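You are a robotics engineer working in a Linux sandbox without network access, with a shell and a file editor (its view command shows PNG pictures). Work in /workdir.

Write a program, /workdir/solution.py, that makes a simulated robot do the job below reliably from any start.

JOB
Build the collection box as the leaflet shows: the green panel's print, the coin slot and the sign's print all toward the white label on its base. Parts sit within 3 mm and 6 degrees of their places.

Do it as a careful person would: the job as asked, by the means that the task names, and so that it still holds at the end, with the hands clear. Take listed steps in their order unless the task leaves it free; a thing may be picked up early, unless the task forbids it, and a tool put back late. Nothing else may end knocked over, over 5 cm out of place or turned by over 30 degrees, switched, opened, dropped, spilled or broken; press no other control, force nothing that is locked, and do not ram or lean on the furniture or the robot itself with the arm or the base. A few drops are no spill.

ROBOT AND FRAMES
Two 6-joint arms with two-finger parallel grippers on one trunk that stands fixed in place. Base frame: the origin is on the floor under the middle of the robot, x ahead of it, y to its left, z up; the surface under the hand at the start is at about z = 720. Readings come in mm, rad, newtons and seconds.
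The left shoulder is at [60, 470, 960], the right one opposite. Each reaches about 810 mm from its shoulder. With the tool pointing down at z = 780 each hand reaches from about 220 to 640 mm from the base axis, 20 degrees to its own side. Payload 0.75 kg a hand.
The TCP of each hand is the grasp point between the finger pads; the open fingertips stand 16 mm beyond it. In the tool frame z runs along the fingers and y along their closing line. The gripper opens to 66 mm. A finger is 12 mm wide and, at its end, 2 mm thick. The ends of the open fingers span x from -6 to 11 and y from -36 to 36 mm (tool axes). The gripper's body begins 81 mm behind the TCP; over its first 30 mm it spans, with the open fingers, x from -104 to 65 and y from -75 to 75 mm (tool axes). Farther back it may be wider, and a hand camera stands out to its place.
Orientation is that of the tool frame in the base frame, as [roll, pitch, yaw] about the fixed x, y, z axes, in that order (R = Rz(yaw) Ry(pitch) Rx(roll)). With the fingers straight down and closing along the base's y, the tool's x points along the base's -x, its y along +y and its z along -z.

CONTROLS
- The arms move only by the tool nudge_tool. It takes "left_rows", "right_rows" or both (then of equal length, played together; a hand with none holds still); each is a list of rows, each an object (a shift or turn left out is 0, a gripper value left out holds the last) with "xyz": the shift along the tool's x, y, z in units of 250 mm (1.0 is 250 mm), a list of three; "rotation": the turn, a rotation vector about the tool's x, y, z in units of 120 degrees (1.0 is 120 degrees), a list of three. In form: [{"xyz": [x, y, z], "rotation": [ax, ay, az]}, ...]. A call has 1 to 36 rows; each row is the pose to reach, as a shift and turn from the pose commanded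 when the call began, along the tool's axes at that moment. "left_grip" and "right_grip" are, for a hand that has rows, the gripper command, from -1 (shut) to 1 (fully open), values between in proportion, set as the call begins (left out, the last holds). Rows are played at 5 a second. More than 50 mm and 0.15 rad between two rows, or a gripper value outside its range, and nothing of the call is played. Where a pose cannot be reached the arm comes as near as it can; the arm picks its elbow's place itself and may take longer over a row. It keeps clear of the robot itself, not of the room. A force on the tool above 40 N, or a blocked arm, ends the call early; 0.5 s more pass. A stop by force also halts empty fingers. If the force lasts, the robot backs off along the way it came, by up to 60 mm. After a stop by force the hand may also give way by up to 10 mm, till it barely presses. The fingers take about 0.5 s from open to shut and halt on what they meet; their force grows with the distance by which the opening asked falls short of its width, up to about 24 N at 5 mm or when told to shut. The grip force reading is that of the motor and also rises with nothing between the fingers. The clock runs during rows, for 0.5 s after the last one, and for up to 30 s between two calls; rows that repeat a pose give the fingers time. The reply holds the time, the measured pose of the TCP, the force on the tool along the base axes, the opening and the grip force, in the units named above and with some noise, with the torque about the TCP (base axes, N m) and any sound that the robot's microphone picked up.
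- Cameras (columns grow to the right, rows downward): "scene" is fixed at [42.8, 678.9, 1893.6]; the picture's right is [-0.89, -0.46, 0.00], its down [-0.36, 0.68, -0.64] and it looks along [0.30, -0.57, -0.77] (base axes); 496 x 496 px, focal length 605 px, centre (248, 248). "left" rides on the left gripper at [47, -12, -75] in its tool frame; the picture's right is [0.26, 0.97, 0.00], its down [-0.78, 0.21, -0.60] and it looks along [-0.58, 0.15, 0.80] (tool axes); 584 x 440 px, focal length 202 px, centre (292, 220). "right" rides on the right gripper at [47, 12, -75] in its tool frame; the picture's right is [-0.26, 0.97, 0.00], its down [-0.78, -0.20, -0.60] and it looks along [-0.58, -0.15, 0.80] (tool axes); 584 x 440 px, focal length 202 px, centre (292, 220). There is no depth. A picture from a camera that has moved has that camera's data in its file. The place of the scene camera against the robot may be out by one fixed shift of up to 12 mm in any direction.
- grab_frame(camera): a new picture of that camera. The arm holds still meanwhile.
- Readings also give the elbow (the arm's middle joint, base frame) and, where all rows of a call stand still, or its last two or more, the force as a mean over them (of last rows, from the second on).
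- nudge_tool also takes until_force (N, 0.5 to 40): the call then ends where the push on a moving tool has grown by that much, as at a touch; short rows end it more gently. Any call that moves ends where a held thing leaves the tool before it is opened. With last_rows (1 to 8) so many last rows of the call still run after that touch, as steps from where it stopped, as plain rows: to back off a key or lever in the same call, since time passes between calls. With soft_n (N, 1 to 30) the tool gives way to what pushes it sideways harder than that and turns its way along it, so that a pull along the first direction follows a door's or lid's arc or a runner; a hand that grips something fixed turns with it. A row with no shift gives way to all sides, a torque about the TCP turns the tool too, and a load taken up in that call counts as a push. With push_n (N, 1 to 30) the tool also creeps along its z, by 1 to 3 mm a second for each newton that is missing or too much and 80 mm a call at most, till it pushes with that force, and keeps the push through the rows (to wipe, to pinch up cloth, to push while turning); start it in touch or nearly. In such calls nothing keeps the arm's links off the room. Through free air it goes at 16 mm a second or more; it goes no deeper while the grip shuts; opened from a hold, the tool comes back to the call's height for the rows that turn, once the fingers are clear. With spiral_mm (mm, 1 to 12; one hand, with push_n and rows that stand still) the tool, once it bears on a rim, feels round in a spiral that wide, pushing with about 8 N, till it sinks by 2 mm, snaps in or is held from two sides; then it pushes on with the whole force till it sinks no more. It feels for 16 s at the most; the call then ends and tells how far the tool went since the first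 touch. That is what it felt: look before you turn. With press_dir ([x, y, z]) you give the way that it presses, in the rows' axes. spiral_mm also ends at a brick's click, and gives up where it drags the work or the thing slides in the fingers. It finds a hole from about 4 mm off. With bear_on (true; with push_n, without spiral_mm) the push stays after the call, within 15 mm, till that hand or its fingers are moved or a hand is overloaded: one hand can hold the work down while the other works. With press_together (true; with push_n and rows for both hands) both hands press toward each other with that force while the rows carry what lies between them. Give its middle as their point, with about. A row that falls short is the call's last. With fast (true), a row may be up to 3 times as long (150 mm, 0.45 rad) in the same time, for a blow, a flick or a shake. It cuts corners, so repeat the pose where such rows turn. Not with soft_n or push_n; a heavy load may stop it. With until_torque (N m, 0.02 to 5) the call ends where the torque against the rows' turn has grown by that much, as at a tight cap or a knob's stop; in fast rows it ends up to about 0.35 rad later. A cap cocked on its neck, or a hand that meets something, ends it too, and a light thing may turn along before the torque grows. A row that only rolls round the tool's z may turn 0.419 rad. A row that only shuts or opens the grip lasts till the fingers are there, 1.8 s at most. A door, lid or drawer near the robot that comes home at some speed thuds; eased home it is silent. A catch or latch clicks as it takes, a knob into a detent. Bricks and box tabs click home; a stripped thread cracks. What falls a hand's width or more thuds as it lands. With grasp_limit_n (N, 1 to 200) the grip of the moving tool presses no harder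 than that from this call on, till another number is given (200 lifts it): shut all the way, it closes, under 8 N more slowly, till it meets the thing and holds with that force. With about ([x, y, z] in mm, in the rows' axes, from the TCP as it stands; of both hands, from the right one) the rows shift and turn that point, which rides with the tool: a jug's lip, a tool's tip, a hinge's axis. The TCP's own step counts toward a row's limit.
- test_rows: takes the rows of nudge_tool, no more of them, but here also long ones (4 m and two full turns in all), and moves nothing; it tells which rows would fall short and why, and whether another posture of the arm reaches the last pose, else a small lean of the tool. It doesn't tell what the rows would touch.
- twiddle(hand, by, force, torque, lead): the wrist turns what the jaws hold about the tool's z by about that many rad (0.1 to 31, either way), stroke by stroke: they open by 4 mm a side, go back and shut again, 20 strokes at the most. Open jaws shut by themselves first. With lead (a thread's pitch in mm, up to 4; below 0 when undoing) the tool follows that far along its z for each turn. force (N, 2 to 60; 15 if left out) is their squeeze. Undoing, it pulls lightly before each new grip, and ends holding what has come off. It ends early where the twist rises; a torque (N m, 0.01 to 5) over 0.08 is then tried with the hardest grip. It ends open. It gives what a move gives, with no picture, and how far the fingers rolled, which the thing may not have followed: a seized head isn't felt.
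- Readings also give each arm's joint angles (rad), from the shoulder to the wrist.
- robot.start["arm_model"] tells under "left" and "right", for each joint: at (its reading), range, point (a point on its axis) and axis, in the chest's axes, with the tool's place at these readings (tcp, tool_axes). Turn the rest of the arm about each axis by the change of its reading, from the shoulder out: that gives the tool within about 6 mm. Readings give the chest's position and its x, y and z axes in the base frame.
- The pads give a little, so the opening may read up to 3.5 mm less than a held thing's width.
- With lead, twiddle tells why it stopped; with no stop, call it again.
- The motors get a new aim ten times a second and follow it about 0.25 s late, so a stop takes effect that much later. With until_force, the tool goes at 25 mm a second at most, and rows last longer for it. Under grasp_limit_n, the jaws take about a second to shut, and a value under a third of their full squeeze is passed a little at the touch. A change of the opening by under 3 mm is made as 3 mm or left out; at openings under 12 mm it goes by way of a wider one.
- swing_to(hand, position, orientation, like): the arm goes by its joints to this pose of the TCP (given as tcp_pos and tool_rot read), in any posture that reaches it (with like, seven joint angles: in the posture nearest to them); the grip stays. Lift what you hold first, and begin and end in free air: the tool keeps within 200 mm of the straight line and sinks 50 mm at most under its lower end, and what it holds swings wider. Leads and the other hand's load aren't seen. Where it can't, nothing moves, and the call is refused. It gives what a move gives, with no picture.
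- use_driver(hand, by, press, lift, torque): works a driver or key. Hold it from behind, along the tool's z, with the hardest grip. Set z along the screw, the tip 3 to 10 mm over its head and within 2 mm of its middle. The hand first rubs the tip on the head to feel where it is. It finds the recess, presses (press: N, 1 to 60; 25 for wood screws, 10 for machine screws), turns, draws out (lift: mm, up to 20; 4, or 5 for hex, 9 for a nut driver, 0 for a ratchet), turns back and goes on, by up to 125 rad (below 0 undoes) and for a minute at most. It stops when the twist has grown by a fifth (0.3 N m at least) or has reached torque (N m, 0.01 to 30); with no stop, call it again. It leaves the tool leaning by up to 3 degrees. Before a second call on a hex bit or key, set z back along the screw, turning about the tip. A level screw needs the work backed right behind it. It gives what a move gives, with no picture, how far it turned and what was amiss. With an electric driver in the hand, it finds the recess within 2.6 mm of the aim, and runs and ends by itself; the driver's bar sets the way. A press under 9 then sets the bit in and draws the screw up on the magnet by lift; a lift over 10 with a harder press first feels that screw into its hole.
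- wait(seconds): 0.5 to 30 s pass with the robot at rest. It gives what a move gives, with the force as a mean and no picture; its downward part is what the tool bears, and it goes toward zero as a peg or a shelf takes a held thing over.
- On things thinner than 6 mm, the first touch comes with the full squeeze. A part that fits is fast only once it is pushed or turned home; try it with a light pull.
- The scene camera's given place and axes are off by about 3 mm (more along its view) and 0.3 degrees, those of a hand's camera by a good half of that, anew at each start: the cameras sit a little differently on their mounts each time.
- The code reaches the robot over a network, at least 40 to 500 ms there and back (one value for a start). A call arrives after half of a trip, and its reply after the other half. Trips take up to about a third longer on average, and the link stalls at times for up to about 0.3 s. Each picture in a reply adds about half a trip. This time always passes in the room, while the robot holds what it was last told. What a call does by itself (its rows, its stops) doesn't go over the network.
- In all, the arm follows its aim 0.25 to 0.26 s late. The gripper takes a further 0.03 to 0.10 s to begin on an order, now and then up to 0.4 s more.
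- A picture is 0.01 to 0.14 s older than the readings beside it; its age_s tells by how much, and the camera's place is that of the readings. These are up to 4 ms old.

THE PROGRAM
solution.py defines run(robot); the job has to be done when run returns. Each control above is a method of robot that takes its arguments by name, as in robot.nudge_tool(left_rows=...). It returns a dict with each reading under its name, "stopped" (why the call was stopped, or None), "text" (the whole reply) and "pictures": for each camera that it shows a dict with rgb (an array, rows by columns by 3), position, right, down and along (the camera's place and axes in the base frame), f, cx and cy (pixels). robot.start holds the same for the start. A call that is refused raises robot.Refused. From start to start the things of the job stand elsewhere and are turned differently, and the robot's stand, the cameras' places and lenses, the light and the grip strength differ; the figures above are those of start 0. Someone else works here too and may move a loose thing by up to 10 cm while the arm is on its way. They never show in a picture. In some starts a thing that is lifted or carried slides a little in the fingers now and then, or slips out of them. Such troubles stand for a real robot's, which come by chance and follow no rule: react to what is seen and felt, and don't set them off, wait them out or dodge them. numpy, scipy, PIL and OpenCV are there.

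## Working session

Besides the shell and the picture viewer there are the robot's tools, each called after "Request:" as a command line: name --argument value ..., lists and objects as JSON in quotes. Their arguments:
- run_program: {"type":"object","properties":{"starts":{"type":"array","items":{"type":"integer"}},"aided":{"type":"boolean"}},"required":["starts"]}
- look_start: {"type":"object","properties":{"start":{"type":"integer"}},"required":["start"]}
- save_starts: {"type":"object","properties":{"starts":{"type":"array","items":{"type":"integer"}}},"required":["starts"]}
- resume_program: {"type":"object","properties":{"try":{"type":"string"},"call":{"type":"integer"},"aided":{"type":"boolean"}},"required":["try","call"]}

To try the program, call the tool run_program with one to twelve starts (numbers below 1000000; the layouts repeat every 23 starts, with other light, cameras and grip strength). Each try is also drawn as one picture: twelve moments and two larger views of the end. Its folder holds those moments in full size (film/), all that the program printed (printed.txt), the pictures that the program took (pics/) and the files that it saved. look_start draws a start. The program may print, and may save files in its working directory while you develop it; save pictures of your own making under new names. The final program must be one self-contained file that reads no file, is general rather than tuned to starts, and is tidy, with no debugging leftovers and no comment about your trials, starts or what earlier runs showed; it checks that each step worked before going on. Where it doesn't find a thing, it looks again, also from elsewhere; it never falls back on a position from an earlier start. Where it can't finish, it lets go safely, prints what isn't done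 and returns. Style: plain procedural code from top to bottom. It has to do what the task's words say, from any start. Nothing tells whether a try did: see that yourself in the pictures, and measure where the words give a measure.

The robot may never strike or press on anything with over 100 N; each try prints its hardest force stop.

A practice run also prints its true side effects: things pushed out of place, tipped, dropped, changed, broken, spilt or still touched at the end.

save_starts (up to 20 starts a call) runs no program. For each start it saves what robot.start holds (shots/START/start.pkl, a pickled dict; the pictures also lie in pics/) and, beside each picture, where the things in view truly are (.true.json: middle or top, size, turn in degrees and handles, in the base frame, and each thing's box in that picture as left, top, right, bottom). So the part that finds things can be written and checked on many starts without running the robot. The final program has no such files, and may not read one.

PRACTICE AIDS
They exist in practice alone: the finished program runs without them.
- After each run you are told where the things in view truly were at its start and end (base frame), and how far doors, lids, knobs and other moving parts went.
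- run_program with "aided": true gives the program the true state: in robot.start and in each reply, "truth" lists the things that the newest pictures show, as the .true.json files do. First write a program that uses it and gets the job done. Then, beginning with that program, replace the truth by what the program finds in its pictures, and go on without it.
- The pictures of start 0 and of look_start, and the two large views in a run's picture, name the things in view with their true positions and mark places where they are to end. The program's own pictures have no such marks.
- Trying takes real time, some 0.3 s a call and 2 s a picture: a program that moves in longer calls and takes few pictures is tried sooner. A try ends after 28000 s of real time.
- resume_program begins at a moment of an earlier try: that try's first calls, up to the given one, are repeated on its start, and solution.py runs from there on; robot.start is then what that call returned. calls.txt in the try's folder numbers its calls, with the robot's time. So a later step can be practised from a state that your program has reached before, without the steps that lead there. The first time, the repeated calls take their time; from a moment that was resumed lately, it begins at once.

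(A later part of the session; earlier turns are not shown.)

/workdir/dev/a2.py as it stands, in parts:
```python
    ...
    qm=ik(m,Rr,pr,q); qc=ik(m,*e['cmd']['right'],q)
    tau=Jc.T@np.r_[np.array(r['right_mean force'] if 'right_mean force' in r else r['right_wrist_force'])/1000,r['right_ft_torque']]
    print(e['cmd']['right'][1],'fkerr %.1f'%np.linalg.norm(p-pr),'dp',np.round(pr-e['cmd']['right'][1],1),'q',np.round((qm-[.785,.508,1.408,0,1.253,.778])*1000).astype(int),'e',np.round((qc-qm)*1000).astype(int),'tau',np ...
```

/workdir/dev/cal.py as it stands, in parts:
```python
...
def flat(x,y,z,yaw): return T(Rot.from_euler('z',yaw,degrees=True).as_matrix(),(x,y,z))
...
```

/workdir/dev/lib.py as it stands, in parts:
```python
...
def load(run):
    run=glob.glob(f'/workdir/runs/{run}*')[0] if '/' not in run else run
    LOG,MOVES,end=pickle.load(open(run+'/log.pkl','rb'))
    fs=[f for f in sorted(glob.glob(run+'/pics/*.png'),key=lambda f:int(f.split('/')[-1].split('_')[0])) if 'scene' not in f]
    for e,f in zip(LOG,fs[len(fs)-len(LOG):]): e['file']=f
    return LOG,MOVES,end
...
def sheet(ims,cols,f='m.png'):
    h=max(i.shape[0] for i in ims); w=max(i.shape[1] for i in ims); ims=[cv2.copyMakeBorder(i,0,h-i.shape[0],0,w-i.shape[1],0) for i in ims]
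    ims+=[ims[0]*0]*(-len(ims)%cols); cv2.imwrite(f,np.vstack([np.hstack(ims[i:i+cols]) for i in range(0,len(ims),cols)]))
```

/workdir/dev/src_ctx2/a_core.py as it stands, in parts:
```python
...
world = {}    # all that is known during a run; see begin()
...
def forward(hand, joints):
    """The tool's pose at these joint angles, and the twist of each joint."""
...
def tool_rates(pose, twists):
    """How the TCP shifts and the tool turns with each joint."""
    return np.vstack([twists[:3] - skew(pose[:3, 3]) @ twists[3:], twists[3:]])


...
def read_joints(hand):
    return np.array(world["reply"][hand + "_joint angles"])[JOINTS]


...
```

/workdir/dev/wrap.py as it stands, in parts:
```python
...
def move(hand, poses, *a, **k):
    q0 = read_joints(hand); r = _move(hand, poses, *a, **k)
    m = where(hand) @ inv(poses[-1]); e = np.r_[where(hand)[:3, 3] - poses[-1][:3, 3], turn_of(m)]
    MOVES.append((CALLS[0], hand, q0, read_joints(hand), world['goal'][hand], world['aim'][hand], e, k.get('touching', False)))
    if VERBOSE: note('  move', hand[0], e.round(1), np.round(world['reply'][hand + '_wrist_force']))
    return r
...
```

```bash
cd /workdir && cut -c1-170 runs/014_start0/trace.txt | head -230
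```

```text
  2     3 detect base True [536.46 -57.19 720.    -0.     0.   -49.11]
  2     3 detect lid True [473.41 144.3  720.    -0.     0.   -87.72]
  2     3 detect sign block True [437.94 343.57 719.98   0.    -0.   -51.3 ]
  2     3 fit l base=0.92(0.1)
  5    11 detect post block True [ 357.06 -324.36  720.      0.     -0.    -75.35]
  5    11 detect panel block True [ 558.89 -392.42  720.01    0.     -0.    -83.18]
  5    11 fit r base=0.95(17.3)
  5    11 drag right [385.   -80.   720.     0.     0.   -52.93] [ 45.3 -65.2  32.  180.   -0.    0. ]
  7    21 fit r base=0.96(7.0)
 12    28 fit r base=0.97(1.5)
 15    31 fit r base=0.95(0.3)
 18    37 gap 13.70
 24    48 fit r base=0.88(1.9)
 26    51 fit r pblock=0.92(4.7)
 27    51 fit r p1=0.71(0.4) pblock=0.92(0.3)
 27    51 fit r p1=0.78(0.3) pblock=0.92(0.2)
 27    51 fit r p1=0.89(0.3) pblock=0.92(0.2)
 27    51 fit r p1=0.65(0.4) pblock=0.92(0.3)
 27    51 post 1 grip [ -3.74   0.    66.33 179.56  -0.   -12.56] [0.5, 0.35, 0.41, 0.9]
 30    62 fit r pblock=0.94(3.6)
 35    67 fit r pblock=0.94(0.9) p1=0.94(1.0)
 38    71 fit r pblock=0.95(0.5) p1=0.91(0.8)
 41    77 gap 19.20
 44    82 fit r p1=0.91(0.9)
 44    82 in hand [-0.72  0.58  0.53  0.57 -0.64  0.59]
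 46    88 fit r base=0.95(2.9)
 47    88 fit r base=0.95(0.1) p1=0.92(0.8)
 50    94 fit r base=0.96(1.2) p1=0.92(0.5)
 54   100 hover [1. 1.] A[1.  1.2 1.4] B[0.9 1.1 3. ] turn[-5.   4.6 -0.2] base[393.2 -86.2 -55. ]
 56   104 fit r base=0.96(1.5) p1=0.86(1.0)
 56   104    stroke (-2, -11, 1) A[ 2.   1.5 -2.1] B[ 2.   1.7 -0.7] turn[-5.9  4.   0.8] base[393.6 -87.3 -54.7]
 58   109 fit r base=0.92(0.6) p1=0.64(1.4)
 58   109    stroke (0, -23, 0) A[12.6  0.1 -1.6] B[12.6 -0.3 -1.6] turn[ 0.4  0.1 -0.9] base[393.5 -87.3 -54.6]
 62   117 fit r base=0.95(3.1)
 63   117 fit r base=0.95(0.0) p1=0.79(3.2)
 66   123 fit r base=0.95(1.8) p1=0.82(0.6)
 68   126 hover [1. 1.] A[1.9 1.9 3.4] B[1.8 1.9 5.1] turn[-4.8  4.9  0.2] base[390.8 -89.4 -54.3]
 70   131 fit r base=0.91(0.7) p1=0.88(2.8)
 70   131    stroke (-2, -11, 1) A[ 2.  -0.9 -0.4] B[ 2.  -0.8  0.4] turn[-5.3  2.4  0.3] base[390.5 -90.  -54.2]
 72   135 fit r base=0.88(1.0) p1=0.66(2.3)
 72   135    stroke (0, -23, 0) A[16.4 -0.6 -3.8] B[16.4 -0.9 -3.4] turn[ 0.5  1.1 -1. ] base[390.2 -90.4 -54. ]
 76   143 fit r base=0.95(1.8)
 77   143 fit r base=0.95(0.0) p1=0.61(0.4)
 83   153 fit r base=0.85(2.3) p1=0.64(0.1)
 85   156 hover [1. 1.] A[2.1 2.9 2.9] B[2.  2.8 4.7] turn[-5.1  5.2  0. ] base[390.5 -89.9 -54.1]
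 87   160 fit r base=0.87(0.9) p1=0.64(0.5)
 87   160    stroke (-2, -11, 1) A[ 4.8  1.1 -1. ] B[4.8 1.1 0.8] turn[-5.1  5.   0.2] base[390.7 -90.5 -54. ]
 89   165 fit r base=0.81(1.2) p1=0.53(0.1)
 89   165    stroke (0, -23, 0) A[14.7  1.6 -5.2] B[14.7  1.7 -4.3] turn[-0.6  2.4  0.4] base[390.7 -90.  -54.1]
 93   173 fit r base=0.95(2.8)
 94   173 fit r base=0.95(0.1) p1=0.50(0.7)
 99   181 fit r base=0.83(2.6) p1=0.52(1.2)
100   183 hover [1. 1.] A[2.3 3.3 3.3] B[2.2 3.2 5.1] turn[-5.1  5.1 -0.2] base[391.5 -89.9 -54.3]
102   188 fit r base=0.92(0.7) p1=0.56(0.4)
102   188    stroke (-2, -11, 1) A[ 2.2 -4.5 -7.2] B[ 2.1 -4.7 -5.2] turn[-5.2  5.7 -0.5] base[390.6 -89.9 -54.2]
104   193 fit r base=0.89(0.9) p1=0.43(0.8)
104   193    stroke (0, -23, 0) A[  8.7  -4.4 -14.2] B[  8.7  -4.2 -13.7] turn[0.2 1.5 0.4] base[390.3 -89.7 -54.1]
108   199 fit r base=0.93(1.3) p1=0.47(2.1)
108   199 left [-0.12 -0.77 -1.04] [ 0.84 -0.27 -0.2 ]
110   204 fit r pblock=0.94(6.5)
111   204 fit r p2=0.64(0.4) pblock=0.94(0.3)
111   204 fit r p2=0.75(0.3) pblock=0.94(0.3)
111   204 fit r p2=0.80(0.6) pblock=0.94(0.6)
111   204 fit r p2=0.92(0.6) pblock=0.94(0.6)
111   204 post 2 grip [ -0.    -6.    66.   127.28 127.28   0.  ] [0.37, 0.34, 0.4, 0.84]
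113   207 fit r pblock=0.93(0.5)
116   210 fit r pblock=0.93(0.4) p2=0.93(0.5)
119   214 fit r pblock=0.94(0.9) p2=0.90(1.0)
121   218 gap 19.20
124   223 fit r p2=0.90(0.6)
124   223 in hand [-0.43  1.2   0.46  0.24 -0.03 -0.48]
126   228 fit r base=0.90(1.2)
127   228 fit r base=0.89(0.2) p2=0.89(2.2) p1=0.16(1.0)
131   235 fit r base=0.85(1.4) p2=0.88(0.4) p1=0.18(1.8)
135   241 hover [-1.  1.] A[2.1 3.9 7. ] B[2.  3.8 8.7] turn[-5.4 -5.   0.1] base[390.1 -90.9 -54.4]
137   245 fit r base=0.85(0.7) p2=0.86(0.2) p1=0.22(1.0)
137   245    stroke (-2, -11, 1) A[-0.   0.3 -7.3] B[-0.1  0.3 -5.5] turn[-5.6 -5.3 -0.2] base[389.4 -91.3 -54.6]
139   251 fit r base=0.85(0.7) p2=0.88(0.2) p1=0.26(0.7)
139   251    stroke (0, -23, 0) A[ -0.7   0.8 -16.5] B[ -0.7   0.7 -16.5] turn[-0.1 -0.1  0.2] base[389.2 -90.9 -54.5]
143   256 fit r base=0.90(1.3) p2=0.90(1.5)
143   256 left [-0.07  0.35 -1.07] [ 0.28 -0.34  0.47]
145   262 fit r pblock=0.90(2.1)
146   262 fit r p3=0.64(1.7) pblock=0.93(1.5)
146   262 fit r p3=0.81(1.7) pblock=0.93(1.6)
146   262 fit r p3=0.89(1.5) pblock=0.93(1.4)
146   262 fit r p3=0.70(1.3) pblock=0.92(1.1)
146   262 post 3 grip [  1.   0.  66.   0. 180.   0.] [0.34, 0.59, 0.66, 0.83]
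148   264 fit r pblock=0.95(0.6)
150   266 fit r pblock=0.94(0.2) p3=0.89(0.1)
154   272 fit r pblock=0.94(0.6) p3=0.91(0.7)
157   277 gap 19.10
160   282 fit r p3=0.83(0.9)
160   282 in hand [-0.76 -0.77 -0.2  -0.07  0.28  0.08]
163   292 fit r base=0.84(3.9)
164   292 fit r base=0.90(0.1) p3=0.82(0.6) p1=0.48(1.4) p2=0.17(0.4)
168   299 fit r base=0.81(1.2) p3=0.83(0.2) p1=0.25(1.3) p2=0.00(1.4)
172   305 hover [ 1. -1.] A[3.3 0.7 2.4] B[3.3 0.5 4.1] turn[4.8 5.1 0.2] base[389.7 -90.  -54.9]
174   309 fit r base=0.95(1.6) p3=0.80(0.1) p1=0.29(1.2) p2=0.00(1.5)
174   309    stroke (-2, -11, 1) A[-0.5  0.7 -8.7] B[-0.6  0.7 -6.9] turn[ 5.2  5.4 -0.1] base[389.1 -91.5 -54.9]
176   314 fit r base=0.85(1.0) p3=0.85(0.3) p1=0.17(1.1) p2=0.00(1.0)
176   314    stroke (0, -23, 0) A[ -0.    0.1 -15.9] B[ -0.    0.3 -16. ] turn[-0.3 -0.  -0.6] base[388.9 -92.3 -55. ]
180   320 fit r base=0.89(2.4) p3=0.93(1.9)
180   320 left [-0.16  0.35 -1.08] [ 0.02  0.12 -0.6 ]
182   325 fit r pblock=0.93(4.1)
183   325 fit r p4=0.79(1.0) pblock=0.93(0.9)
183   325 fit r p4=0.94(1.0) pblock=0.93(1.0)
183   325 fit r p4=0.68(0.6) pblock=0.93(0.7)
183   325 fit r p4=0.79(0.8) pblock=0.93(0.8)
183   325 post 4 grip [ -0.    -6.    66.   127.28 127.28   0.  ] [0.33, 0.59, 0.69, 0.83]
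185   327 fit r pblock=0.93(1.2)
187   330 fit r pblock=0.93(0.3) p4=0.92(0.3)
190   333 fit r pblock=0.94(1.2) p4=0.94(1.2)
193   339 gap 19.20
196   344 fit r p4=0.90(0.7)
196   344 in hand [-0.32  0.43 -0.06 -0.17 -0.22 -0.31]
198   347 fit r base=0.95(2.6)
199   347 fit r base=0.94(0.1) p4=0.83(1.5) p1=0.25(1.4) p2=0.86(1.0) p3=0.85(0.3)
205   357 fit r base=0.95(1.8) p4=0.91(1.4) p1=0.00(2.0) p2=0.92(1.9) p3=0.00(1.6)
206   359 hover [-1. -1.] A[2.4 1.7 3.5] B[2.3 1.7 5.3] turn[ 5.  -5.   0.1] base[390.4 -90.7 -53.8]
208   364 fit r base=0.95(0.9) p4=0.93(0.8) p1=0.00(1.0) p2=0.92(1.7) p3=0.00(0.8)
208   364    stroke (-2, -11, 1) A[ 0.6  0.8 -8.8] B[ 0.5  0.7 -6.8] turn[ 6.5 -5.9  0.2] base[390.3 -90.9 -53.9]
210   369 fit r base=0.95(1.3) p4=0.94(0.4) p1=0.00(1.4) p2=0.95(1.0) p3=0.00(1.3)
210   369    stroke (0, -23, 0) A[  0.3   0.3 -16.8] B[  0.3   0.3 -16.7] turn[ 0.2 -0.2 -0. ] base[389.7 -90.8 -53.8]
214   375 fit r base=0.91(1.7) p4=0.89(2.0)
214   375 left [ 0.55  0.45 -0.7 ] [ 0.14 -0.61 -0.34]
214   375 back panel grip [  3.5   0.   74.    0.  180.    0. ] [0.32, 0.36, 0.42, 0.37]
216   379 fit r panel block=0.93(2.0)
219   382 fit r panel block=0.94(0.5) back panel=0.71(1.9)
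221   385 fit r panel block=0.96(0.4) back panel=0.94(0.2)
223   389 gap 1.90
226   394 fit r back panel=0.95(1.0)
226   394 in hand [-1.58 -0.1   0.04  0.33  0.17  0.13]
228   398 fit r base=0.88(3.5)
229   398 fit r base=0.87(0.2) back panel=0.95(0.6) p1=0.48(0.7) p2=0.44(0.6) p3=0.92(0.3) p4=0.80(0.4)
234   405 fit r base=0.84(0.5) back panel=0.94(0.6) p1=0.54(0.7) p2=0.29(2.1) p3=0.88(0.7) p4=0.70(0.6)
238   411 hover [ 1. -1.] A[1.1 1.4 3.2] B[ 0.6  1.  11.9] turn[ 6.1  5.9 -0.1] base[387.  -93.4 -53.8]
240   413 fit r base=0.87(0.6) back panel=0.92(0.5) p1=0.48(0.8) p2=0.17(1.7) p3=0.90(0.6) p4=0.69(0.6)
240   413    stroke ((2.2, 1.2), -4, 1) A[ 2.6  1.  -3.6] B[2.1 0.3 4.9] turn[5.9 5.8 0.2] base[386.9 -93.3 -53.9]
242   416 fit r base=0.88(0.2) back panel=0.94(0.9) p1=0.52(1.1) p2=0.45(0.3) p3=0.92(0.5) p4=0.83(0.6)
242   416    stroke ((2.2, -7), -5, 1) A[ 2.6 -4.8 -8.5] B[ 2.2 -6.   0.2] turn[6.4 5.9 0.5] base[386.9 -93.4 -53.9]
244   419 fit r base=0.86(0.4) back panel=0.94(0.5) p1=0.24(0.8) p2=0.50(0.8) p3=0.90(0.6) p4=0.73(0.8)
244   419    stroke ((-1.5, 0), -6, 1, -1.5) A[-0.7 -1.5 -6.5] B[-1.2 -0.6  2.2] turn[ 5.4  5.8 -0.9] base[386.6 -93.3 -53.9]
246   421 fit r base=0.86(0.1) back panel=0.95(0.5) p1=0.25(0.5) p2=0.25(0.4) p3=0.92(0.2) p4=0.75(0.6)
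246   421    stroke ((-1.5, 0), -13, 1, -1.5) A[ -0.8  -0.  -12.2] B[-1.3  0.6 -3.5] turn[ 5.8  5.9 -0.7] base[386.4 -93.1 -53.9]
248   424 fit r base=0.86(0.6) back panel=0.92(0.2) p1=0.52(2.1) p2=0.50(0.7) p3=0.91(0.8) p4=0.81(0.9)
248   424    stroke ((-1.5, 0), -14, 1, 7) A[ -0.5  -2.5 -17.2] B[-1.2 -9.5 -8.2] turn[5.  6.3 4.5] base[386.3 -93.7 -53.9]
250   428 fit r base=0.86(0.7) back panel=0.91(0.2) p1=0.46(0.6) p2=0.64(0.2) p3=0.97(0.5) p4=0.77(0.6)
250   428    stroke (0, -22, 0.5) A[  0.1  -0.5 -22.4] B[  0.   -0.9 -17.9] turn[2.7 3.  0.2] base[385.8 -93.7 -54. ]
252   431 fit r base=0.86(0.7) back panel=0.95(0.4) p1=0.47(0.9) p2=0.50(0.7) p3=0.95(0.9) p4=0.80(1.1)
252   431    stroke (0, -30, 0) A[ -0.3  -0.8 -30.7] B[ -0.3  -0.9 -30.4] turn[-0.4  0.2  0.1] base[386.  -93.7 -53.9]
254   436 fit r base=0.80(0.7) back panel=0.90(0.2) p1=0.23(1.5) p2=0.38(0.6) p3=0.94(0.7) p4=0.71(0.4)
254   436    stroke (0, -107, 0) A[  -0.2    0.5 -104.3] B[  -0.2    0.7 -104.2] turn[ 0.2  0.1 -0.2] base[386.6 -92.4 -54. ]
258   442 fit r base=0.87(0.6) back panel=0.91(0.7)
258   442 left [0.   0.38 0.21] [ 0.13 -0.03 -0.16]
258   442 first pane grip [  3.5   0.   74.    0.  180.    0. ] [0.62, 0.49, 0.62, 0.82]
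260   447 fit r panel block=0.93(4.2)
262   450 fit r panel block=0.92(1.3) first pane=0.92(1.2)
264   452 fit r panel block=0.92(0.6) first pane=0.90(0.9)
266   456 gap 1.90
269   461 fit r first pane=0.78(0.7)
269   461 in hand [ 0.75 -0.63 -0.64 -0.08  0.1   0.  ]
271   467 fit r base=0.91(3.2)
272   467 fit r base=0.89(0.8) first pane=0.91(0.7) p1=0.48(1.7) p2=0.88(0.9) p3=0.84(0.7) p4=0.89(1.0)
276   472 fit r base=0.93(1.6) first pane=0.95(0.8) p1=0.62(2.5) p2=0.90(1.7) p3=0.84(1.3) p4=0.94(1.3)
278   476 hover [-1. -1.] A[3.2 1.  3. ] B[ 2.7  0.3 12. ] turn[ 6.  -6.1 -0.1] base[389.5 -90.1 -54. ]
280   478 fit r base=0.91(1.4) first pane=0.94(0.2) p1=0.50(0.8) p2=0.90(1.5) p3=0.83(0.8) p4=0.93(0.9)
280   478    stroke ((2.2, 1.2), -4, 1) A[ 0.3 -1.7 -6. ] B[-0.1 -3.   2.5] turn[ 5.7 -5.8 -0.6] base[389.  -89.4 -53.7]
282   480 fit r base=0.93(0.8) first pane=0.92(0.2) p1=0.39(1.2) p2=0.89(0.8) p3=0.85(1.7) p4=0.91(0.7)
282   480    stroke ((2.2, -7), -5, 1) A[ 0.9 -3.5 -8.9] B[ 0.4 -3.7  0.2] turn[ 6.3 -6.1  0.2] base[389.7 -89.5 -53.8]
284   483 fit r base=0.92(0.9) first pane=0.91(0.3) p1=0.18(1.4) p2=0.91(0.9) p3=0.81(2.0) p4=0.92(0.8)
284   483    stroke ((-1.5, 0), -6, 1, -1.5) A[-4.2 -0.2 -8.4] B[-4.5  0.6 -1.4] turn[ 5.9 -4.6  0.8] base[389.8 -90.4 -53.8]
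286   486 fit r base=0.93(0.3) first pane=0.92(0.3) p1=0.44(0.6) p2=0.94(0.3) p3=0.84(0.8) p4=0.92(0.1)
286   486    stroke ((-1.5, 0), -13, 1, -1.5) A[ -0.4  -1.6 -11.2] B[-0.9 -0.2 -2.2] turn[ 5.6 -6.   1.2] base[389.6 -90.8 -53.9]
288   489 fit r base=0.94(0.9) first pane=0.93(0.5) p1=0.43(2.0) p2=0.89(0.8) p3=0.85(0.5) p4=0.92(0.8)
288   489    stroke ((-1.5, 0), -14, 1, 7) A[  1.2  -2.3 -12. ] B[ 0.2 -9.6 -1.8] turn[ 5.  -7.1 -4.7] base[389.3 -90.6 -53.8]
290   493 fit r base=0.90(0.6) first pane=0.92(0.5) p1=0.27(2.1) p2=0.90(0.6) p3=0.85(1.6) p4=0.92(0.6)
290   493    stroke (0, -22, 0.5) A[ -2.6  -0.1 -22.7] B[ -2.7  -0.1 -18.6] turn[ 3.  -2.8  0.1] base[389.3 -90.9 -53.7]
292   496 fit r base=0.91(0.7) first pane=0.93(0.2) p1=0.40(2.3) p2=0.86(1.0) p3=0.84(0.6) p4=0.94(0.7)
292   496    stroke (0, -30, 0) A[ -2.2  -1.1 -30.4] B[ -2.2  -1.2 -30.9] turn[-0.1  0.4 -0.1] base[389.  -90.6 -53.6]
294   501 fit r base=0.94(0.9) first pane=0.80(1.3) p1=0.17(1.6) p2=0.87(1.3) p3=0.65(0.5) p4=0.94(1.9)
294   501    stroke (0, -107, 0) A[  4.6   2.  -94. ] B[  4.4  -0.4 -89.9] turn[-1.1 -2.8 -1.7] base[389.4 -90.  -53.8]
298   509 fit r base=0.89(1.9)
299   509 fit r base=0.93(0.1) first pane=0.82(1.1) p1=0.44(0.3) p2=0.89(0.3) p3=0.79(0.3) p4=0.82(0.4)
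301   511 fit r base=0.91(1.4) first pane=0.85(0.9) p1=0.58(1.4) p2=0.90(1.4) p3=0.80(1.5) p4=0.88(1.5)
305   518 hover [-1. -1.] A[0.9 1.5 3.5] B[ 0.5  1.  11.9] turn[ 6.  -5.7 -0.1] base[388.6 -91.1 -53.7]
307   520 fit r base=0.92(0.6) first pane=0.84(0.6) p1=0.55(0.8) p2=0.89(0.8) p3=0.80(0.4) p4=0.88(0.8)
307   520    stroke ((2.2, 1.2), -4, 1) A[ 2.5  2.3 -3.8] B[1.8 1.7 6.7] turn[ 6.2 -7.1 -0. ] base[389.  -91.  -53.6]
309   522 fit r base=0.92(0.5) first pane=0.73(0.4) p1=0.50(0.3) p2=0.91(0.5) p3=0.84(0.3) p4=0.89(0.5)
309   522    stroke ((2.2, -7), -5, 1) A[ 3.3 -6.9 -5.8] B[ 2.3 -6.9  6.9] turn[ 6.  -8.6  0.4] base[389.1 -90.9 -53.7]
311   526 fit r base=0.93(0.6) first pane=0.85(1.4) p1=0.44(1.3) p2=0.91(0.8) p3=0.78(0.3) p4=0.90(0.6)
311   526    stroke ((-1.5, 0), -6, 1, -1.5) A[-0.1  0.5 -3.8] B[-0.5  1.6  4.8] turn[ 6.1 -5.8  1.1] base[389.6 -90.9 -53.8]
313   528 fit r base=0.92(0.5) first pane=0.82(0.2) p1=0.44(1.3) p2=0.91(0.4) p3=0.78(0.8) p4=0.89(0.5)
313   528    stroke ((-1.5, 0), -13, 1, -1.5) A[  0.1   0.3 -12.1] B[-0.4  1.5 -2.5] turn[ 6.1 -6.4  1.1] base[389.6 -91.2 -53.8]
315   531 fit r base=0.92(1.0) first pane=0.83(0.2) p1=0.50(1.6) p2=0.84(0.8) p3=0.75(1.3) p4=0.87(1.0)
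315   531    stroke ((-1.5, 0), -14, 1, 7) A[ -0.4   1.5 -15.3] B[-1.2 -5.8 -6.3] turn[ 5.7 -6.3 -4.6] base[389.2 -91.7 -53.8]
317   535 fit r base=0.92(0.6) first pane=0.85(0.7) p1=0.44(0.6) p2=0.85(0.8) p3=0.77(0.7) p4=0.90(0.5)
317   535    stroke (0, -22, 0.5) A[  0.2   0.  -20.9] B[  0.2  -0.4 -17.3] turn[ 2.9 -2.4 -0.2] base[389.5 -91.7 -53.9]
319   538 fit r base=0.93(0.6) first pane=0.92(1.7) p1=0.00(0.6) p2=0.83(1.0) p3=0.85(1.8) p4=0.95(0.4)
319   538    stroke (0, -30, 0) A[  2.   -0.5 -29.2] B[  2.   -0.5 -28.1] turn[ 0.  -0.7  0. ] base[389.5 -92.1 -53.7]
321   543 fit r base=0.93(0.4) first pane=0.91(0.4) p1=0.00(0.5) p2=0.68(0.5) p3=0.84(1.0) p4=0.92(0.9)
321   543    stroke (0, -107, 0) A[  3.   -0.4 -98.9] B[  3.   -0.2 -97.4] turn[ 0.7 -0.9  0.1] base[389.5 -91.  -53.4]
325   549 fit r base=0.94(0.6) first pane=0.15(0.6)
325   549 left [-0.   -0.27  0.08] [ 0.18 -0.02 -0.64]
325   549 second pane grip [  3.5   0.   74.    0.  180.    0. ] [0.33, 0.55, 0.7, 0.41]
327   555 fit r panel block=0.94(3.2)
330   559 fit r panel block=0.94(1.0) second pane=0.92(1.0)
333   562 fit r panel block=0.95(1.2) second pane=0.91(1.3)
335   566 gap 1.90
338   571 fit r second pane=0.93(0.8)
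338   571 in hand [-0.27 -0.64 -0.57  0.    0.08 -0.13]
340   577 fit r base=0.86(1.4)
341   577 fit r base=0.87(0.8) second pane=0.95(1.7) p1=0.58(2.8) p2=0.73(0.7) p3=0.92(0.9) p4=0.83(0.7)
346   584 fit r base=0.89(0.6) second pane=0.94(1.1) p1=0.52(3.2) p2=0.62(0.7) p3=0.91(0.7) p4=0.85(0.6)
347   586 hover [-1. -1.] A[2.5 1.8 3.4] B[ 2.   1.4 12.6] turn[ 6.1 -6.2  0.1] base[388.6 -91.9 -53.5]
349   588 fit r base=0.88(0.8) second pane=0.92(0.8) p1=0.47(1.8) p2=0.58(0.6) p3=0.91(0.9) p4=0.86(0.8)
349   588    stroke ((2.2, 1.2), -4, 1) A[ 2.7  1.8 -3.8] B[2.2 1.8 5.5] turn[ 6.2 -6.3  0.3] base[388.6 -91.9 -53.7]
351   591 fit r base=0.88(0.9) second pane=0.93(0.7) p1=0.24(2.7) p2=0.62(0.3) p3=0.91(1.0) p4=0.84(1.3)
351   591    stroke ((2.2, -7), -5, 1) A[ 2.2 -3.5 -6. ] B[ 1.7 -3.5  3.1] turn[ 6.5 -6.1  0.3] base[388.1 -92.  -53.4]
353   594 fit r base=0.88(0.3) second pane=0.92(0.5) p1=0.47(2.2) p2=0.58(0.3) p3=0.93(0.5) p4=0.84(1.1)
353   594    stroke ((-1.5, 0), -6, 1, -1.5) A[-1.4 -1.7 -6.7] B[-1.9 -0.4  2. ] turn[ 5.7 -5.9  1.2] base[387.8 -92.2 -53.5]
355   596 fit r base=0.82(0.3) second pane=0.92(0.8) p1=0.54(1.9) p2=0.62(0.4) p3=0.93(0.5) p4=0.84(0.9)
355   596    stroke ((-1.5, 0), -13, 1, -1.5) A[ 0.7 -1.3 -9.9] B[ 0.1  0.2 -0.2] turn[ 5.3 -6.5  1.3] base[387.9 -92.1 -53.7]
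357   599 fit r base=0.82(1.2) second pane=0.94(1.3) p1=0.21(1.5) p2=0.72(2.1) p3=0.91(1.3) p4=0.84(2.0)
357   599    stroke ((-1.5, 0), -14, 1, 7) A[ -0.2  -1.2 -10.6] B[-0.9 -5.1 -0.9] turn[ 4.4 -6.7 -2.4] base[388.3 -93.2 -53.7]
359   603 fit r base=0.82(1.0) second pane=0.92(0.8) p1=0.25(0.9) p2=0.69(0.8) p3=0.92(0.9) p4=0.82(0.5)
359   603    stroke (0, -22, 0.5) A[  3.4  -1.1 -17.5] B[  3.2  -2.  -11.1] turn[ 3.3 -4.3 -0.5] base[388.1 -93.  -53.8]
361   606 fit r base=0.85(0.9) second pane=0.90(1.3) p1=0.49(3.1) p2=0.55(0.8) p3=0.92(0.9) p4=0.85(1.9)
361   606    stroke (0, -30, 0) A[  1.1   0.8 -29.6] B[  1.1   0.1 -29.9] turn[ 1.1  0.2 -0.5] base[387.3 -93.3 -53.7]
363   611 fit r base=0.75(0.8) second pane=0.91(0.3) p1=0.31(1.0) p2=0.38(0.8) p3=0.83(0.9) p4=0.93(0.7)
363   611    stroke (0, -107, 0) A[  3.2   0.9 -98.2] B[  3.2   0.2 -97. ] turn[ 0.2 -0.9 -0.4] base[387.7 -93.5 -53.7]
```

```bash
cd /workdir/dev && cat > t7.py <<'E'
from lib import *
LOG,M,end=load('014_start0')
for hand in ('right',):
    D=[];T=[]
    for e in LOG:
        s=e['before']; world.clear(); world.update(s)
        if e['hand']!=hand: continue
        q=read_joints(hand); J=tool_rates(*forward(hand,q)); r=s['reply']
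        tau=J.T@np.r_[np.array(r[hand+'_wrist_force'])/1000,r[hand+'_ft_torque']]
        D.append(s['aim'][hand]-q); T.append(tau)
    D=np.array(D);T=np.array(T)
    import matplotlib; matplotlib.use('Agg'); import matplotlib.pyplot as P
    f,a=P.subplots(2,3,figsize=(15,8))
    for j in range(6):
        k=np.polyfit(D[:,j],T[:,j],1); print(j,k,np.corrcoef(D[:,j],T[:,j])[0,1]); a.flat[j].plot(D[:,j]*1000,T[:,j],'.')
    P.savefig('m.png',dpi=70)
E
python3 t7.py; cut -c1-150 ../runs/014_start0/trace.txt | tail -n +231 | grep -v "fit r"
```

```text
367   617 left [ 0.   -1.3  -0.09] [-1.07  0.01 -0.57]
370   620 print front panel 0.91 650
370   620 front panel grip [  3.5   0.   74.    0.  180.    0. ] [0.63, 0.66, 0.87, 0.83]
383   641 gap 1.90
386   646 in hand [-0.73 -0.48  0.02 -0.11 -0.17  0.14]
395   660 hover [ 1. -1.] A[2.7 1.8 3.4] B[ 2.2  1.4 12.2] turn[ 6.1  6.  -0.1] base[387.4 -90.5 -54.1]
397   662    stroke ((2.2, 1.2), -4, 1) A[ 2.8  0.7 -3.7] B[ 2.3 -0.   5.1] turn[5.9 6.  0.2] base[387.4 -90.9 -54.2]
399   664    stroke ((2.2, -7), -5, 1) A[ 2.2 -5.  -6.8] B[ 1.7 -6.1  2. ] turn[7.  6.  0.4] base[387.1 -91.1 -54.2]
401   667    stroke ((-1.5, 0), -6, 1, -1.5) A[-1.4 -2.4 -8.6] B[-1.9 -0.6  0.2] turn[ 5.7  5.9 -1.5] base[387.3 -91.4 -54.1]
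403   670    stroke ((-1.5, 0), -13, 1, -1.5) A[ -2.3   0.5 -12.9] B[-2.7  1.4 -4.4] turn[ 6.1  5.7 -0.9] base[387.6 -92.  -54.2]
405   673    stroke ((-1.5, 0), -14, 1, 7) A[ -1.9  -1.8 -15.3] B[-2.6 -7.6 -5.6] turn[5.7 6.8 3.6] base[387.1 -92.5 -54.2]
407   677    stroke (0, -22, 0.5) A[ -1.   -0.6 -23.2] B[ -1.2  -1.9 -18.2] turn[3.1 3.4 0.8] base[386.5 -92.8 -54.1]
409   680    stroke (0, -30, 0) A[ -1.   -2.2 -32.1] B[ -1.   -2.3 -31.9] turn[-0.1  0.1  0.1] base[387.  -92.6 -54. ]
411   685    stroke (0, -107, 0) A[  -1.2   -0.9 -106.5] B[  -1.2   -0.6 -106.6] turn[-0.2 -0.1 -0.2] base[387.1 -92.4 -54.1]
415   691 left [ 0.    0.09 -0.61] [-0.13 -0.04 -0.1 ]
416   695 lid grip [ -2.75   3.8   41.15   0.   158.     0.  ] [0.44, 0.3, 0.32, 0.69]
418   701 fit l lid=0.96(6.3)
422   707 fit l lid=0.95(2.2)
425   710 fit l lid=0.93(1.0)
429   717 gap 21.80
432   722 fit l lid=0.96(2.0)
432   722 in hand [-0.15  0.32  1.17 -0.2  -0.11 -0.21]
434   726 fit l base=0.00(0.0)
434   726 detect base False 
436   731 detect base False 
438   736 detect base False 
440   740 detect base False 
442   745 detect base False 
444   750 fit l base=0.00(0.0)
444   750 detect base False 
446   755 detect base False 
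448   759 detect base False 
450   764 detect base False 
452   768 detect base False 
454   774 fit l base=0.00(0.0)
454   774 detect base False 
456   778 detect base False 
458   783 detect base False 
460   788 detect base False 
462   792 detect base False 
464   797 fit l base=0.00(0.0)
464   797 detect base False 
466   802 detect base False 
468   806 detect base False 
470   811 detect base False 
472   816 detect base False 
472   816 END cpu 49.26 {'left': array([ 0.5, -0. , -0.3, -0.7, -1. , -3.5]), 'right': array([-0.8,  0.6, -1. ,  2.2,  2.4, -0.9])}Traceback (most recent call last):
  File "/workdir/dev/t7.py", line 12, in <module>
    import matplotlib; matplotlib.use('Agg'); import matplotlib.pyplot as P
    ^^^^^^^^^^^^^^^^^
ModuleNotFoundError: No module named 'matplotlib'
```

View /workdir/runs/014_start0/film.png

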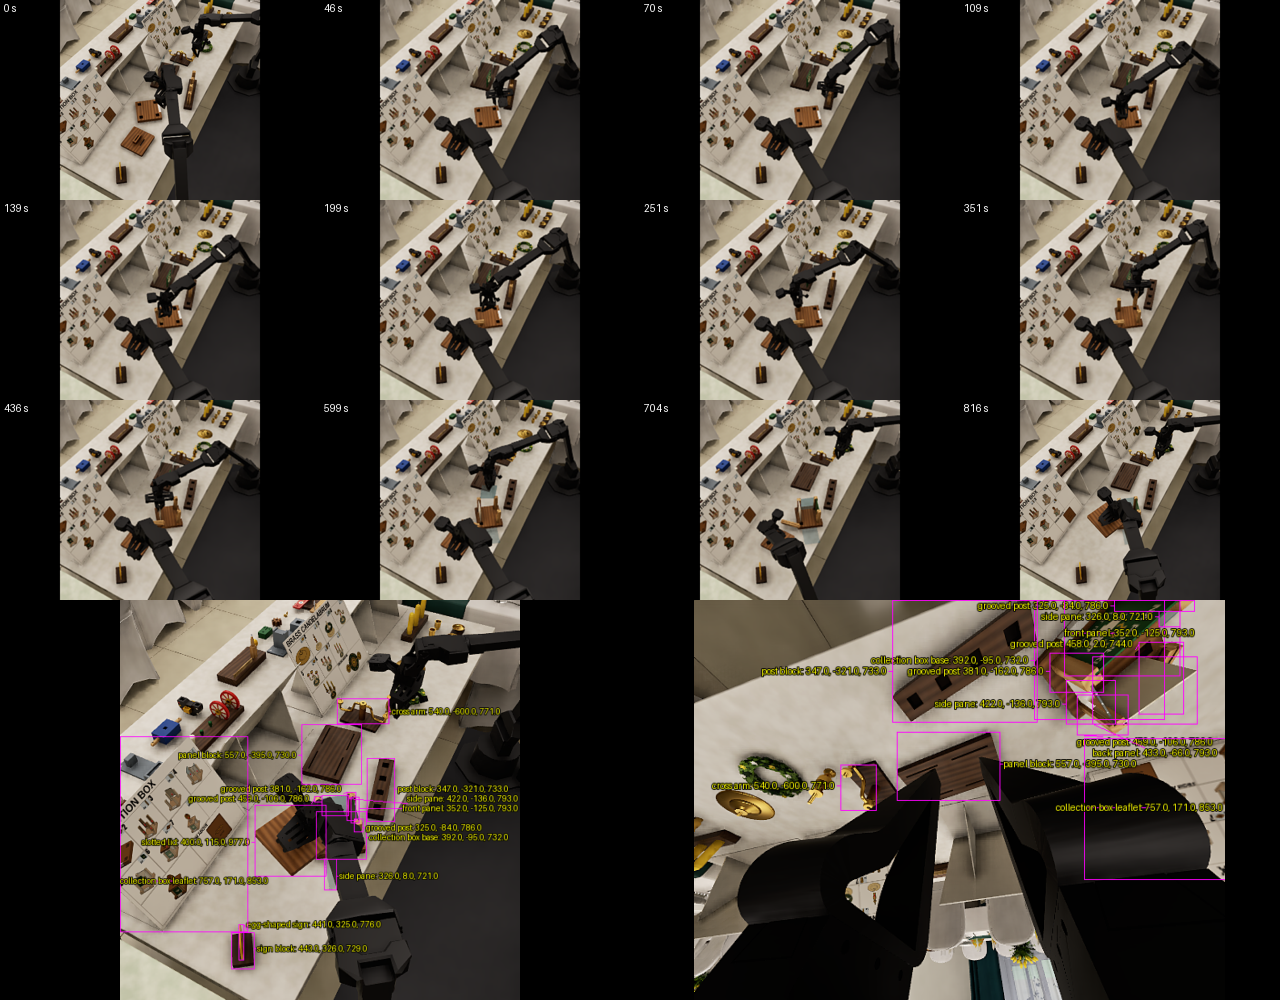

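```bash
cd /workdir/dev && cat > plot.py <<'E'
import numpy as np, cv2
def scatter(x,y,title='',w=400,h=300):
    im=np.full((h,w,3),255,np.uint8); x=np.array(x,float); y=np.array(y,float)
    for a,b in zip(x,y): cv2.circle(im,(int(20+(a-x.min())/(np.ptp(x)+1e-9)*(w-40)),int(h-20-(b-y.min())/(np.ptp(y)+1e-9)*(h-50))),2,(200,0,0),-1)
    cv2.putText(im,'%s x %.3g..%.3g y %.3g..%.3g'%(title,x.min(),x.max(),y.min(),y.max()),(3,14),0,.45,(0,0,0)); return im
E
cat > t7.py <<'E'
from lib import *
from plot import *
LOG,M,end=load('014_start0')
for hand in ('right',):
    D=[];T=[];ims=[];L=[]
    for e in LOG:
        s=e['before']; world.clear(); world.update(s)
        if e['hand']!=hand: continue
        q=read_joints(hand); J=tool_rates(*forward(hand,q)); r=s['reply']
        tau=J.T@np.r_[np.array(r[hand+'_wrist_force'])/1000,r[hand+'_ft_torque']]
        D.append(s['aim'][hand]-q); T.append(tau); L.append(J[2])
    D=np.array(D);T=np.array(T);L=np.array(L)
    for j in range(6):
        k=np.polyfit(D[:,j],T[:,j],1); print(j,k,np.corrcoef(D[:,j],T[:,j])[0,1]); ims.append(scatter(D[:,j]*1000,T[:,j],'j%d'%j))
    sheet(ims,3)
E
python3 t7.py
```

```text
0 [-57.09   0.07] -0.6350243499907758
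1 [-95.97  -0.58] -0.5586171603527097
2 [-243.85    0.22] -0.7631008406787336
3 [-2.95  0.02] -0.142342394605631
4 [24.45  0.39] 0.06529226867249877
5 [-6.24 -0.02] -0.5346075452256229
```

View /workdir/dev/m.png

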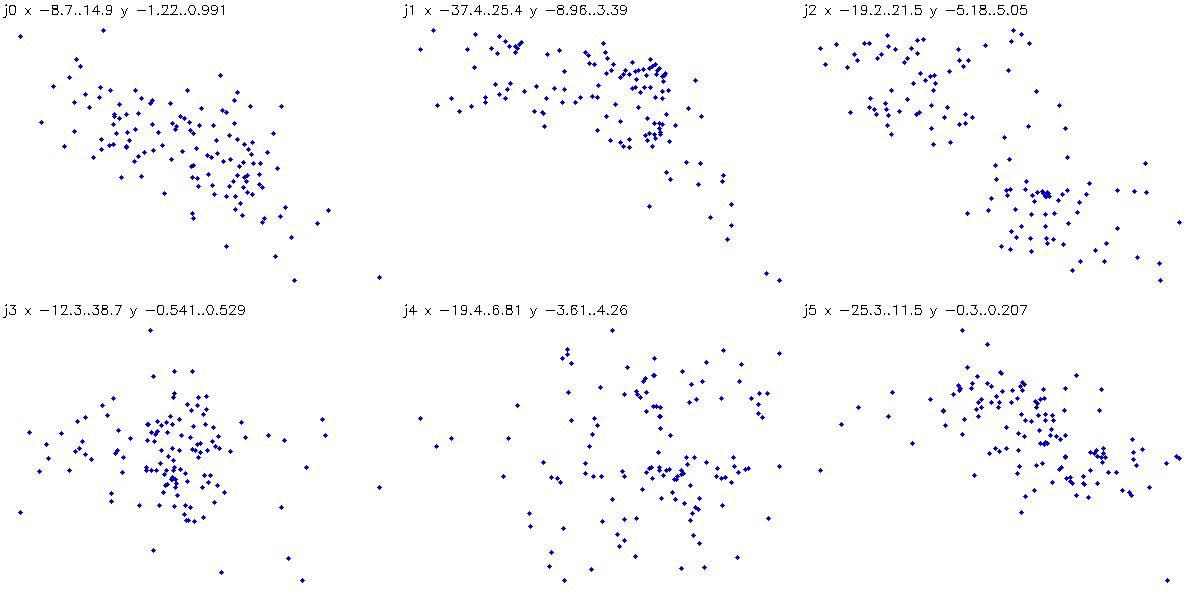

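```bash
cd /workdir/dev && cat > t8.py <<'E'
from lib import *
LOG,M,end=load('014_start0')
world.update(end)
np.set_printoptions(precision=1,suppress=True,linewidth=200)
byc={e['call']:e for e in LOG}
for c,h,q0,q,goal,aim,e,t in M:
    if (50<c<106 or 135<c<140 or 172<c<177 or 205<c<211 or 252<c<255 or 409<c<412) and (t or c+1 in byc or 1):
        if not t and not any(m[0]==c+1 and m[7] for m in M): continue
        J=tool_rates(*forward(h,q)); f=byc.get(c+1); f=f and f['before']['reply']
        print(c,t,'goal-q',(goal-q)*1000,'aim-q',(aim-q)*1000,'dq',(q-q0)*1000,'e',e[:3],'Jz',J[2].round(0).astype(int), f and (np.array(f[h+'_wrist_force']),f[h+'_ft_torque']))
E
python3 t8.py; python3 - <<'E'
import pickle
s=pickle.load(open('/workdir/shots/0/start.pkl','rb'))
print(s['arm_model']['right'])
E
```

```text
54 False goal-q [ 2.2 -1.6 -1.8 -1.9 -3.  -0.7] aim-q [  9.8 -30.7   8.7   9.8  -3.7  -2.1] dq [ 0. -2.  2.  0.  7.  1.] e [-0.1 -1.7 -1.6] Jz [   0 -565 -321    0  -54    0] None
55 True goal-q [-0.7 11.3  9.6  1.9 -1.1  1.6] aim-q [ 8.2  3.5  5.3 13.2 -8.6 -0.2] dq [ -3.  -7.  30.   0. -49. -12.] e [2.9 3.8 9.4] Jz [   0 -565 -323    0  -59    0] (array([ -8.3, -11.4,   6.9]), [0.04, 0.1, 0.04])
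57 True goal-q [ 1.8 31.2 10.4  6.4  3.6 -0.6] aim-q [10.8 23.  19.3 16.3 -3.2 -2.4] dq [  36.   77. -154. -118.  131.  103.] e [ 7.1  6.1 21.3] Jz [   0 -579 -323  -17  -48    0] (array([ 2.3,  1. , 15. ]), [-0.31, 0.16, -0.02])
59 True goal-q [-2.   0.1  3.1  3.2 -1.3  6.4] aim-q [ -0.4 -30.5  -1.9  13.   -3.5  -4.4] dq [  2. -39. -22.   0.  59. -12.] e [-0.1  0.9  1. ] Jz [   0 -580 -330  -18  -49    0] None
68 False goal-q [-0.6  1.4 -0.5  3.8 -3.4  0.1] aim-q [ -1.1  -0.8   8.9  18.6 -13.2  -6. ] dq [  0.   1.   2. -11.  -2.   1.] e [-0.3 -0.6  0.3] Jz [   0 -558 -331   -8  -79    0] None
69 True goal-q [ 2.2 10.2  8.9 -3.9  5.1  4.4] aim-q [ 6.4  9.2  4.3 13.2 -6.7 -1.6] dq [ -9.   2.  26.   9. -55. -10.] e [4.1 4.  9. ] Jz [   0 -559 -331   -6  -84    0] (array([-7.1, -8.1,  9. ]), [-0.27, 0.12, -0.05])
71 True goal-q [ 5.2 18.3 19.1 11.1  8.8 -3.4] aim-q [ 9.3 16.9 21.5 27.7 -2.5 -9.5] dq [  37.   63. -100. -155.   68.  134.] e [ 9.8  7.  17.3] Jz [   0 -573 -333  -22  -75    0] (array([ 0.1, -3.4, 12.1]), [-0.28, 0.06, 0.01])
73 True goal-q [ 4.  -4.4  2.4 -8.9 -2.  11.2] aim-q [  0.2 -28.3  -3.   11.6  -8.7  -3.8] dq [ -4. -42. -14.  23.  59. -29.] e [ 0.8 -1.  -2. ] Jz [   0 -573 -341  -22  -76    0] None
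85 False goal-q [-0.4  2.3 -6.2 -0.7  7.9  0.1] aim-q [  6.7  -4.8   3.9  30.2  -1.4 -22.7] dq [ 4.  0.  7.  2. -6. -2.] e [-0.6 -0.2 -0.1] Jz [   0 -553 -334   -8  -98    0] None
86 True goal-q [-0.9 13.1  8.9  1.7  2.7 -1.6] aim-q [  6.   11.5   1.6  28.3  -6.9 -15.8] dq [ -6.   4.  16.  -5. -41.   0.] e [ 3.2  4.9 10.4] Jz [   0 -554 -334   -7 -101    0] (array([-5.2, -7.2,  8.8]), [-0.34, 0.13, -0.05])
88 True goal-q [ 4.7 18.9 19.2 -1.3  9.3  7.4] aim-q [11.5 16.9 16.3 24.8  0.6 -6.9] dq [  27.   66. -129. -112.  134.   91.] e [ 8.5  8.3 17.5] Jz [   0 -567 -334  -18  -86    0] (array([-2.5, -5.1, 11.1]), [-0.16, 0.08, 0.01])
90 True goal-q [ -3.   -5.2   2.4 -11.9  -5.4   6.7] aim-q [ -4.1 -29.6  -5.7  18.1  -9.5 -16.6] dq [  3. -44. -12.  32.  63. -30.] e [-2.8  0.9 -2.8] Jz [   0 -566 -342  -18  -86    0] None
100 False goal-q [-1.4  1.2 -1.8  1.2  2.2 -5.6] aim-q [ -4.6   0.3 -11.   34.6  -0.3 -24.4] dq [-3.  5.  0.  2.  9. 12.] e [-0.6  0.4  0.3] Jz [   0 -552 -335   -8 -100    0] None
101 True goal-q [ 4.1  4.5  5.1  8.5 -2.2 -3.1] aim-q [  8.1   4.6  -4.8  38.7  -8.4 -25.3] dq [-12.  12.  24. -12. -42.  -2.] e [3.6 0.1 4. ] Jz [   0 -548 -329   -7 -101    0] (array([-4.7, -9.3,  6.7]), [-0.24, 0.17, 0.07])
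103 True goal-q [11.  11.6  6.  -3.9  8.6 17.5] aim-q [14.9 11.3  1.9 25.7  3.4 -4.7] dq [  27.   77. -155.  -79.  182.   47.] e [7.6 1.3 9. ] Jz [   0 -561 -327  -18  -80    0] (array([ 0. , -3.8,  9. ]), [-0.32, 0.12, 0.1])
105 False goal-q [ -4.  -9.   0. -13.  -3.  15.] aim-q [-0.  -9.6  1.9 16.7 -3.4 -7.2] dq [  4.   9.   0.  13.   3. -15.] e [-4.   0.3 -5.5] Jz [   0 -559 -323  -17  -79    0] None
136 True goal-q [-1.8  8.5 -2.4 -1.   4.1 -1.5] aim-q [ 3.2  5.  -4.6 10.5 -4.5 -0.7] dq [ -5.   4.  44.   4. -51.  -9.] e [0.3 1.7 4. ] Jz [   0 -543 -293    8  -23    0] (array([-9.2, -7.6,  1.6]), [0.12, -0.02, 0.02])
138 True goal-q [  0.4   9.4   5.4   0.8 -11.5   3.1] aim-q [  5.5   5.6  17.6   8.1 -19.4   3.9] dq [  40.  122. -203.  -96.  182.   79.] e [0.9 0.4 6.7] Jz [   0 -552 -282   -7   -3    0] (array([-3.6, -4.6,  9. ]), [-0.14, 0.36, 0.04])
173 True goal-q [ 3.3  2.7  0.8 -5.6  4.2  4.6] aim-q [ 9.1  5.  -7.4 11.2  0.2  3. ] dq [-11.  11.  30.   6. -51. -12.] e [1.6 0.9 1.6] Jz [   0 -463 -261    4  -28    0] (array([-4. , -9.1,  3.6]), [-0.11, 0.14, 0.05])
175 True goal-q [  2.2  11.4   2.7   0.1 -14.   -2.6] aim-q [  8.   13.3   7.8  12.6 -17.1  -4.2] dq [  33.   96. -150.  -84.  168.   92.] e [ 0.9 -0.5  6. ] Jz [   0 -471 -248   -6   -5    0] (array([-2. , -3.1, 14.2]), [-0.05, 0.28, 0.13])
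206 False goal-q [ 1.4  1.3 -0.   0.7 -1.7  3.1] aim-q [ 7.   3.1 -7.9  8.8 -0.8 -0.2] dq [  2.  16.  -9. -20.  10.  10.] e [ 0.4 -0.6  0.5] Jz [   0 -442 -255    9  -21    0] None
207 True goal-q [-2.4  6.6  1.1 -0.4  3.2 -3.6] aim-q [ 4.   9.4 -6.4 12.1 -1.9 -5. ] dq [ -6.  12.  28.   8. -50. -12.] e [0.9 2.2 3.2] Jz [   0 -439 -249    9  -23    0] (array([-6.9, -5.9,  4.6]), [-0.02, 0.14, 0.02])
209 True goal-q [-2.5 13.  -1.5  1.4 -8.6 -3.4] aim-q [  3.8  15.4   4.2   9.3 -12.9  -4.8] dq [  63.   89. -134. -150.  150.  169.] e [-0.7  0.6  5.5] Jz [   0 -447 -237   -7   -3    0] (array([-1.8, -2.3, 10.9]), [-0.05, 0.38, 0.06])
253 True goal-q [-1.3  2.4  2.5  1.7 -2.6 -3.6] aim-q [ 5.1  2.7  9.3  9.2 -3.6 -5.1] dq [   4.   75.  113.   -7. -196.    9.] e [0.1 0.7 2. ] Jz [   0 -553 -289   -8   -5    0] (array([7. , 6.7, 7.7]), [-0.16, 0.27, -0.08])
410 True goal-q [ 1.6  1.1  0.8  2.8 -3.2 -5.1] aim-q [ 6.6  3.1 10.1  9.8 -6.2 -5. ] dq [   1.  124.   68.   -7. -192.   13.] e [ 0.8 -0.9  0.7] Jz [   0 -454 -251   -7   -3    0] (array([2.1, 1.7, 4.8]), [-0.14, 0.12, 0.03])
{'at': [0.18082, -0.14172, 0.0, 1.94465, -0.00192, 1.35926, 0.17802], 'range': [[-3.05433, 3.05433], [-1.81514, 1.22173], [0.0, 0.0], [0.03491, 3.10669], [-3.05433, 3.05433], [-1.8326, 2.19911], [-3.05433, 3.05433]], 'point': [[60.0, -470.0, -48.1], [60.0, -470.0, 0.0], [60.0, -470.0, 0.0], [76.3, -467.0, 305.4], [267.8, -432.0, 259.4], [363.5, -414.5, 236.4], [361.4, -415.1, 131.7]], 'axis': [[0.0, 0.0, 1.0], [-0.1798, 0.9837, 0.0], [0.0, 0.0, 0.0], [-0.1798, 0.9837, 0.0], [0.9573, 0.175, -0.23], [-0.1802, 0.9836, -0.0019], [-0.0199, -0.0056, -0.9998]], 'slides': [False, False, False, False, False, False, False], 'tcp': [359.6, -415.6, 36.7], 'tool_axes': [[-0.9998, -0.0024, 0.0191], [-0.0025, 1.0, -0.0056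], [-0.0191, -0.0056, -0.9998]]}
```

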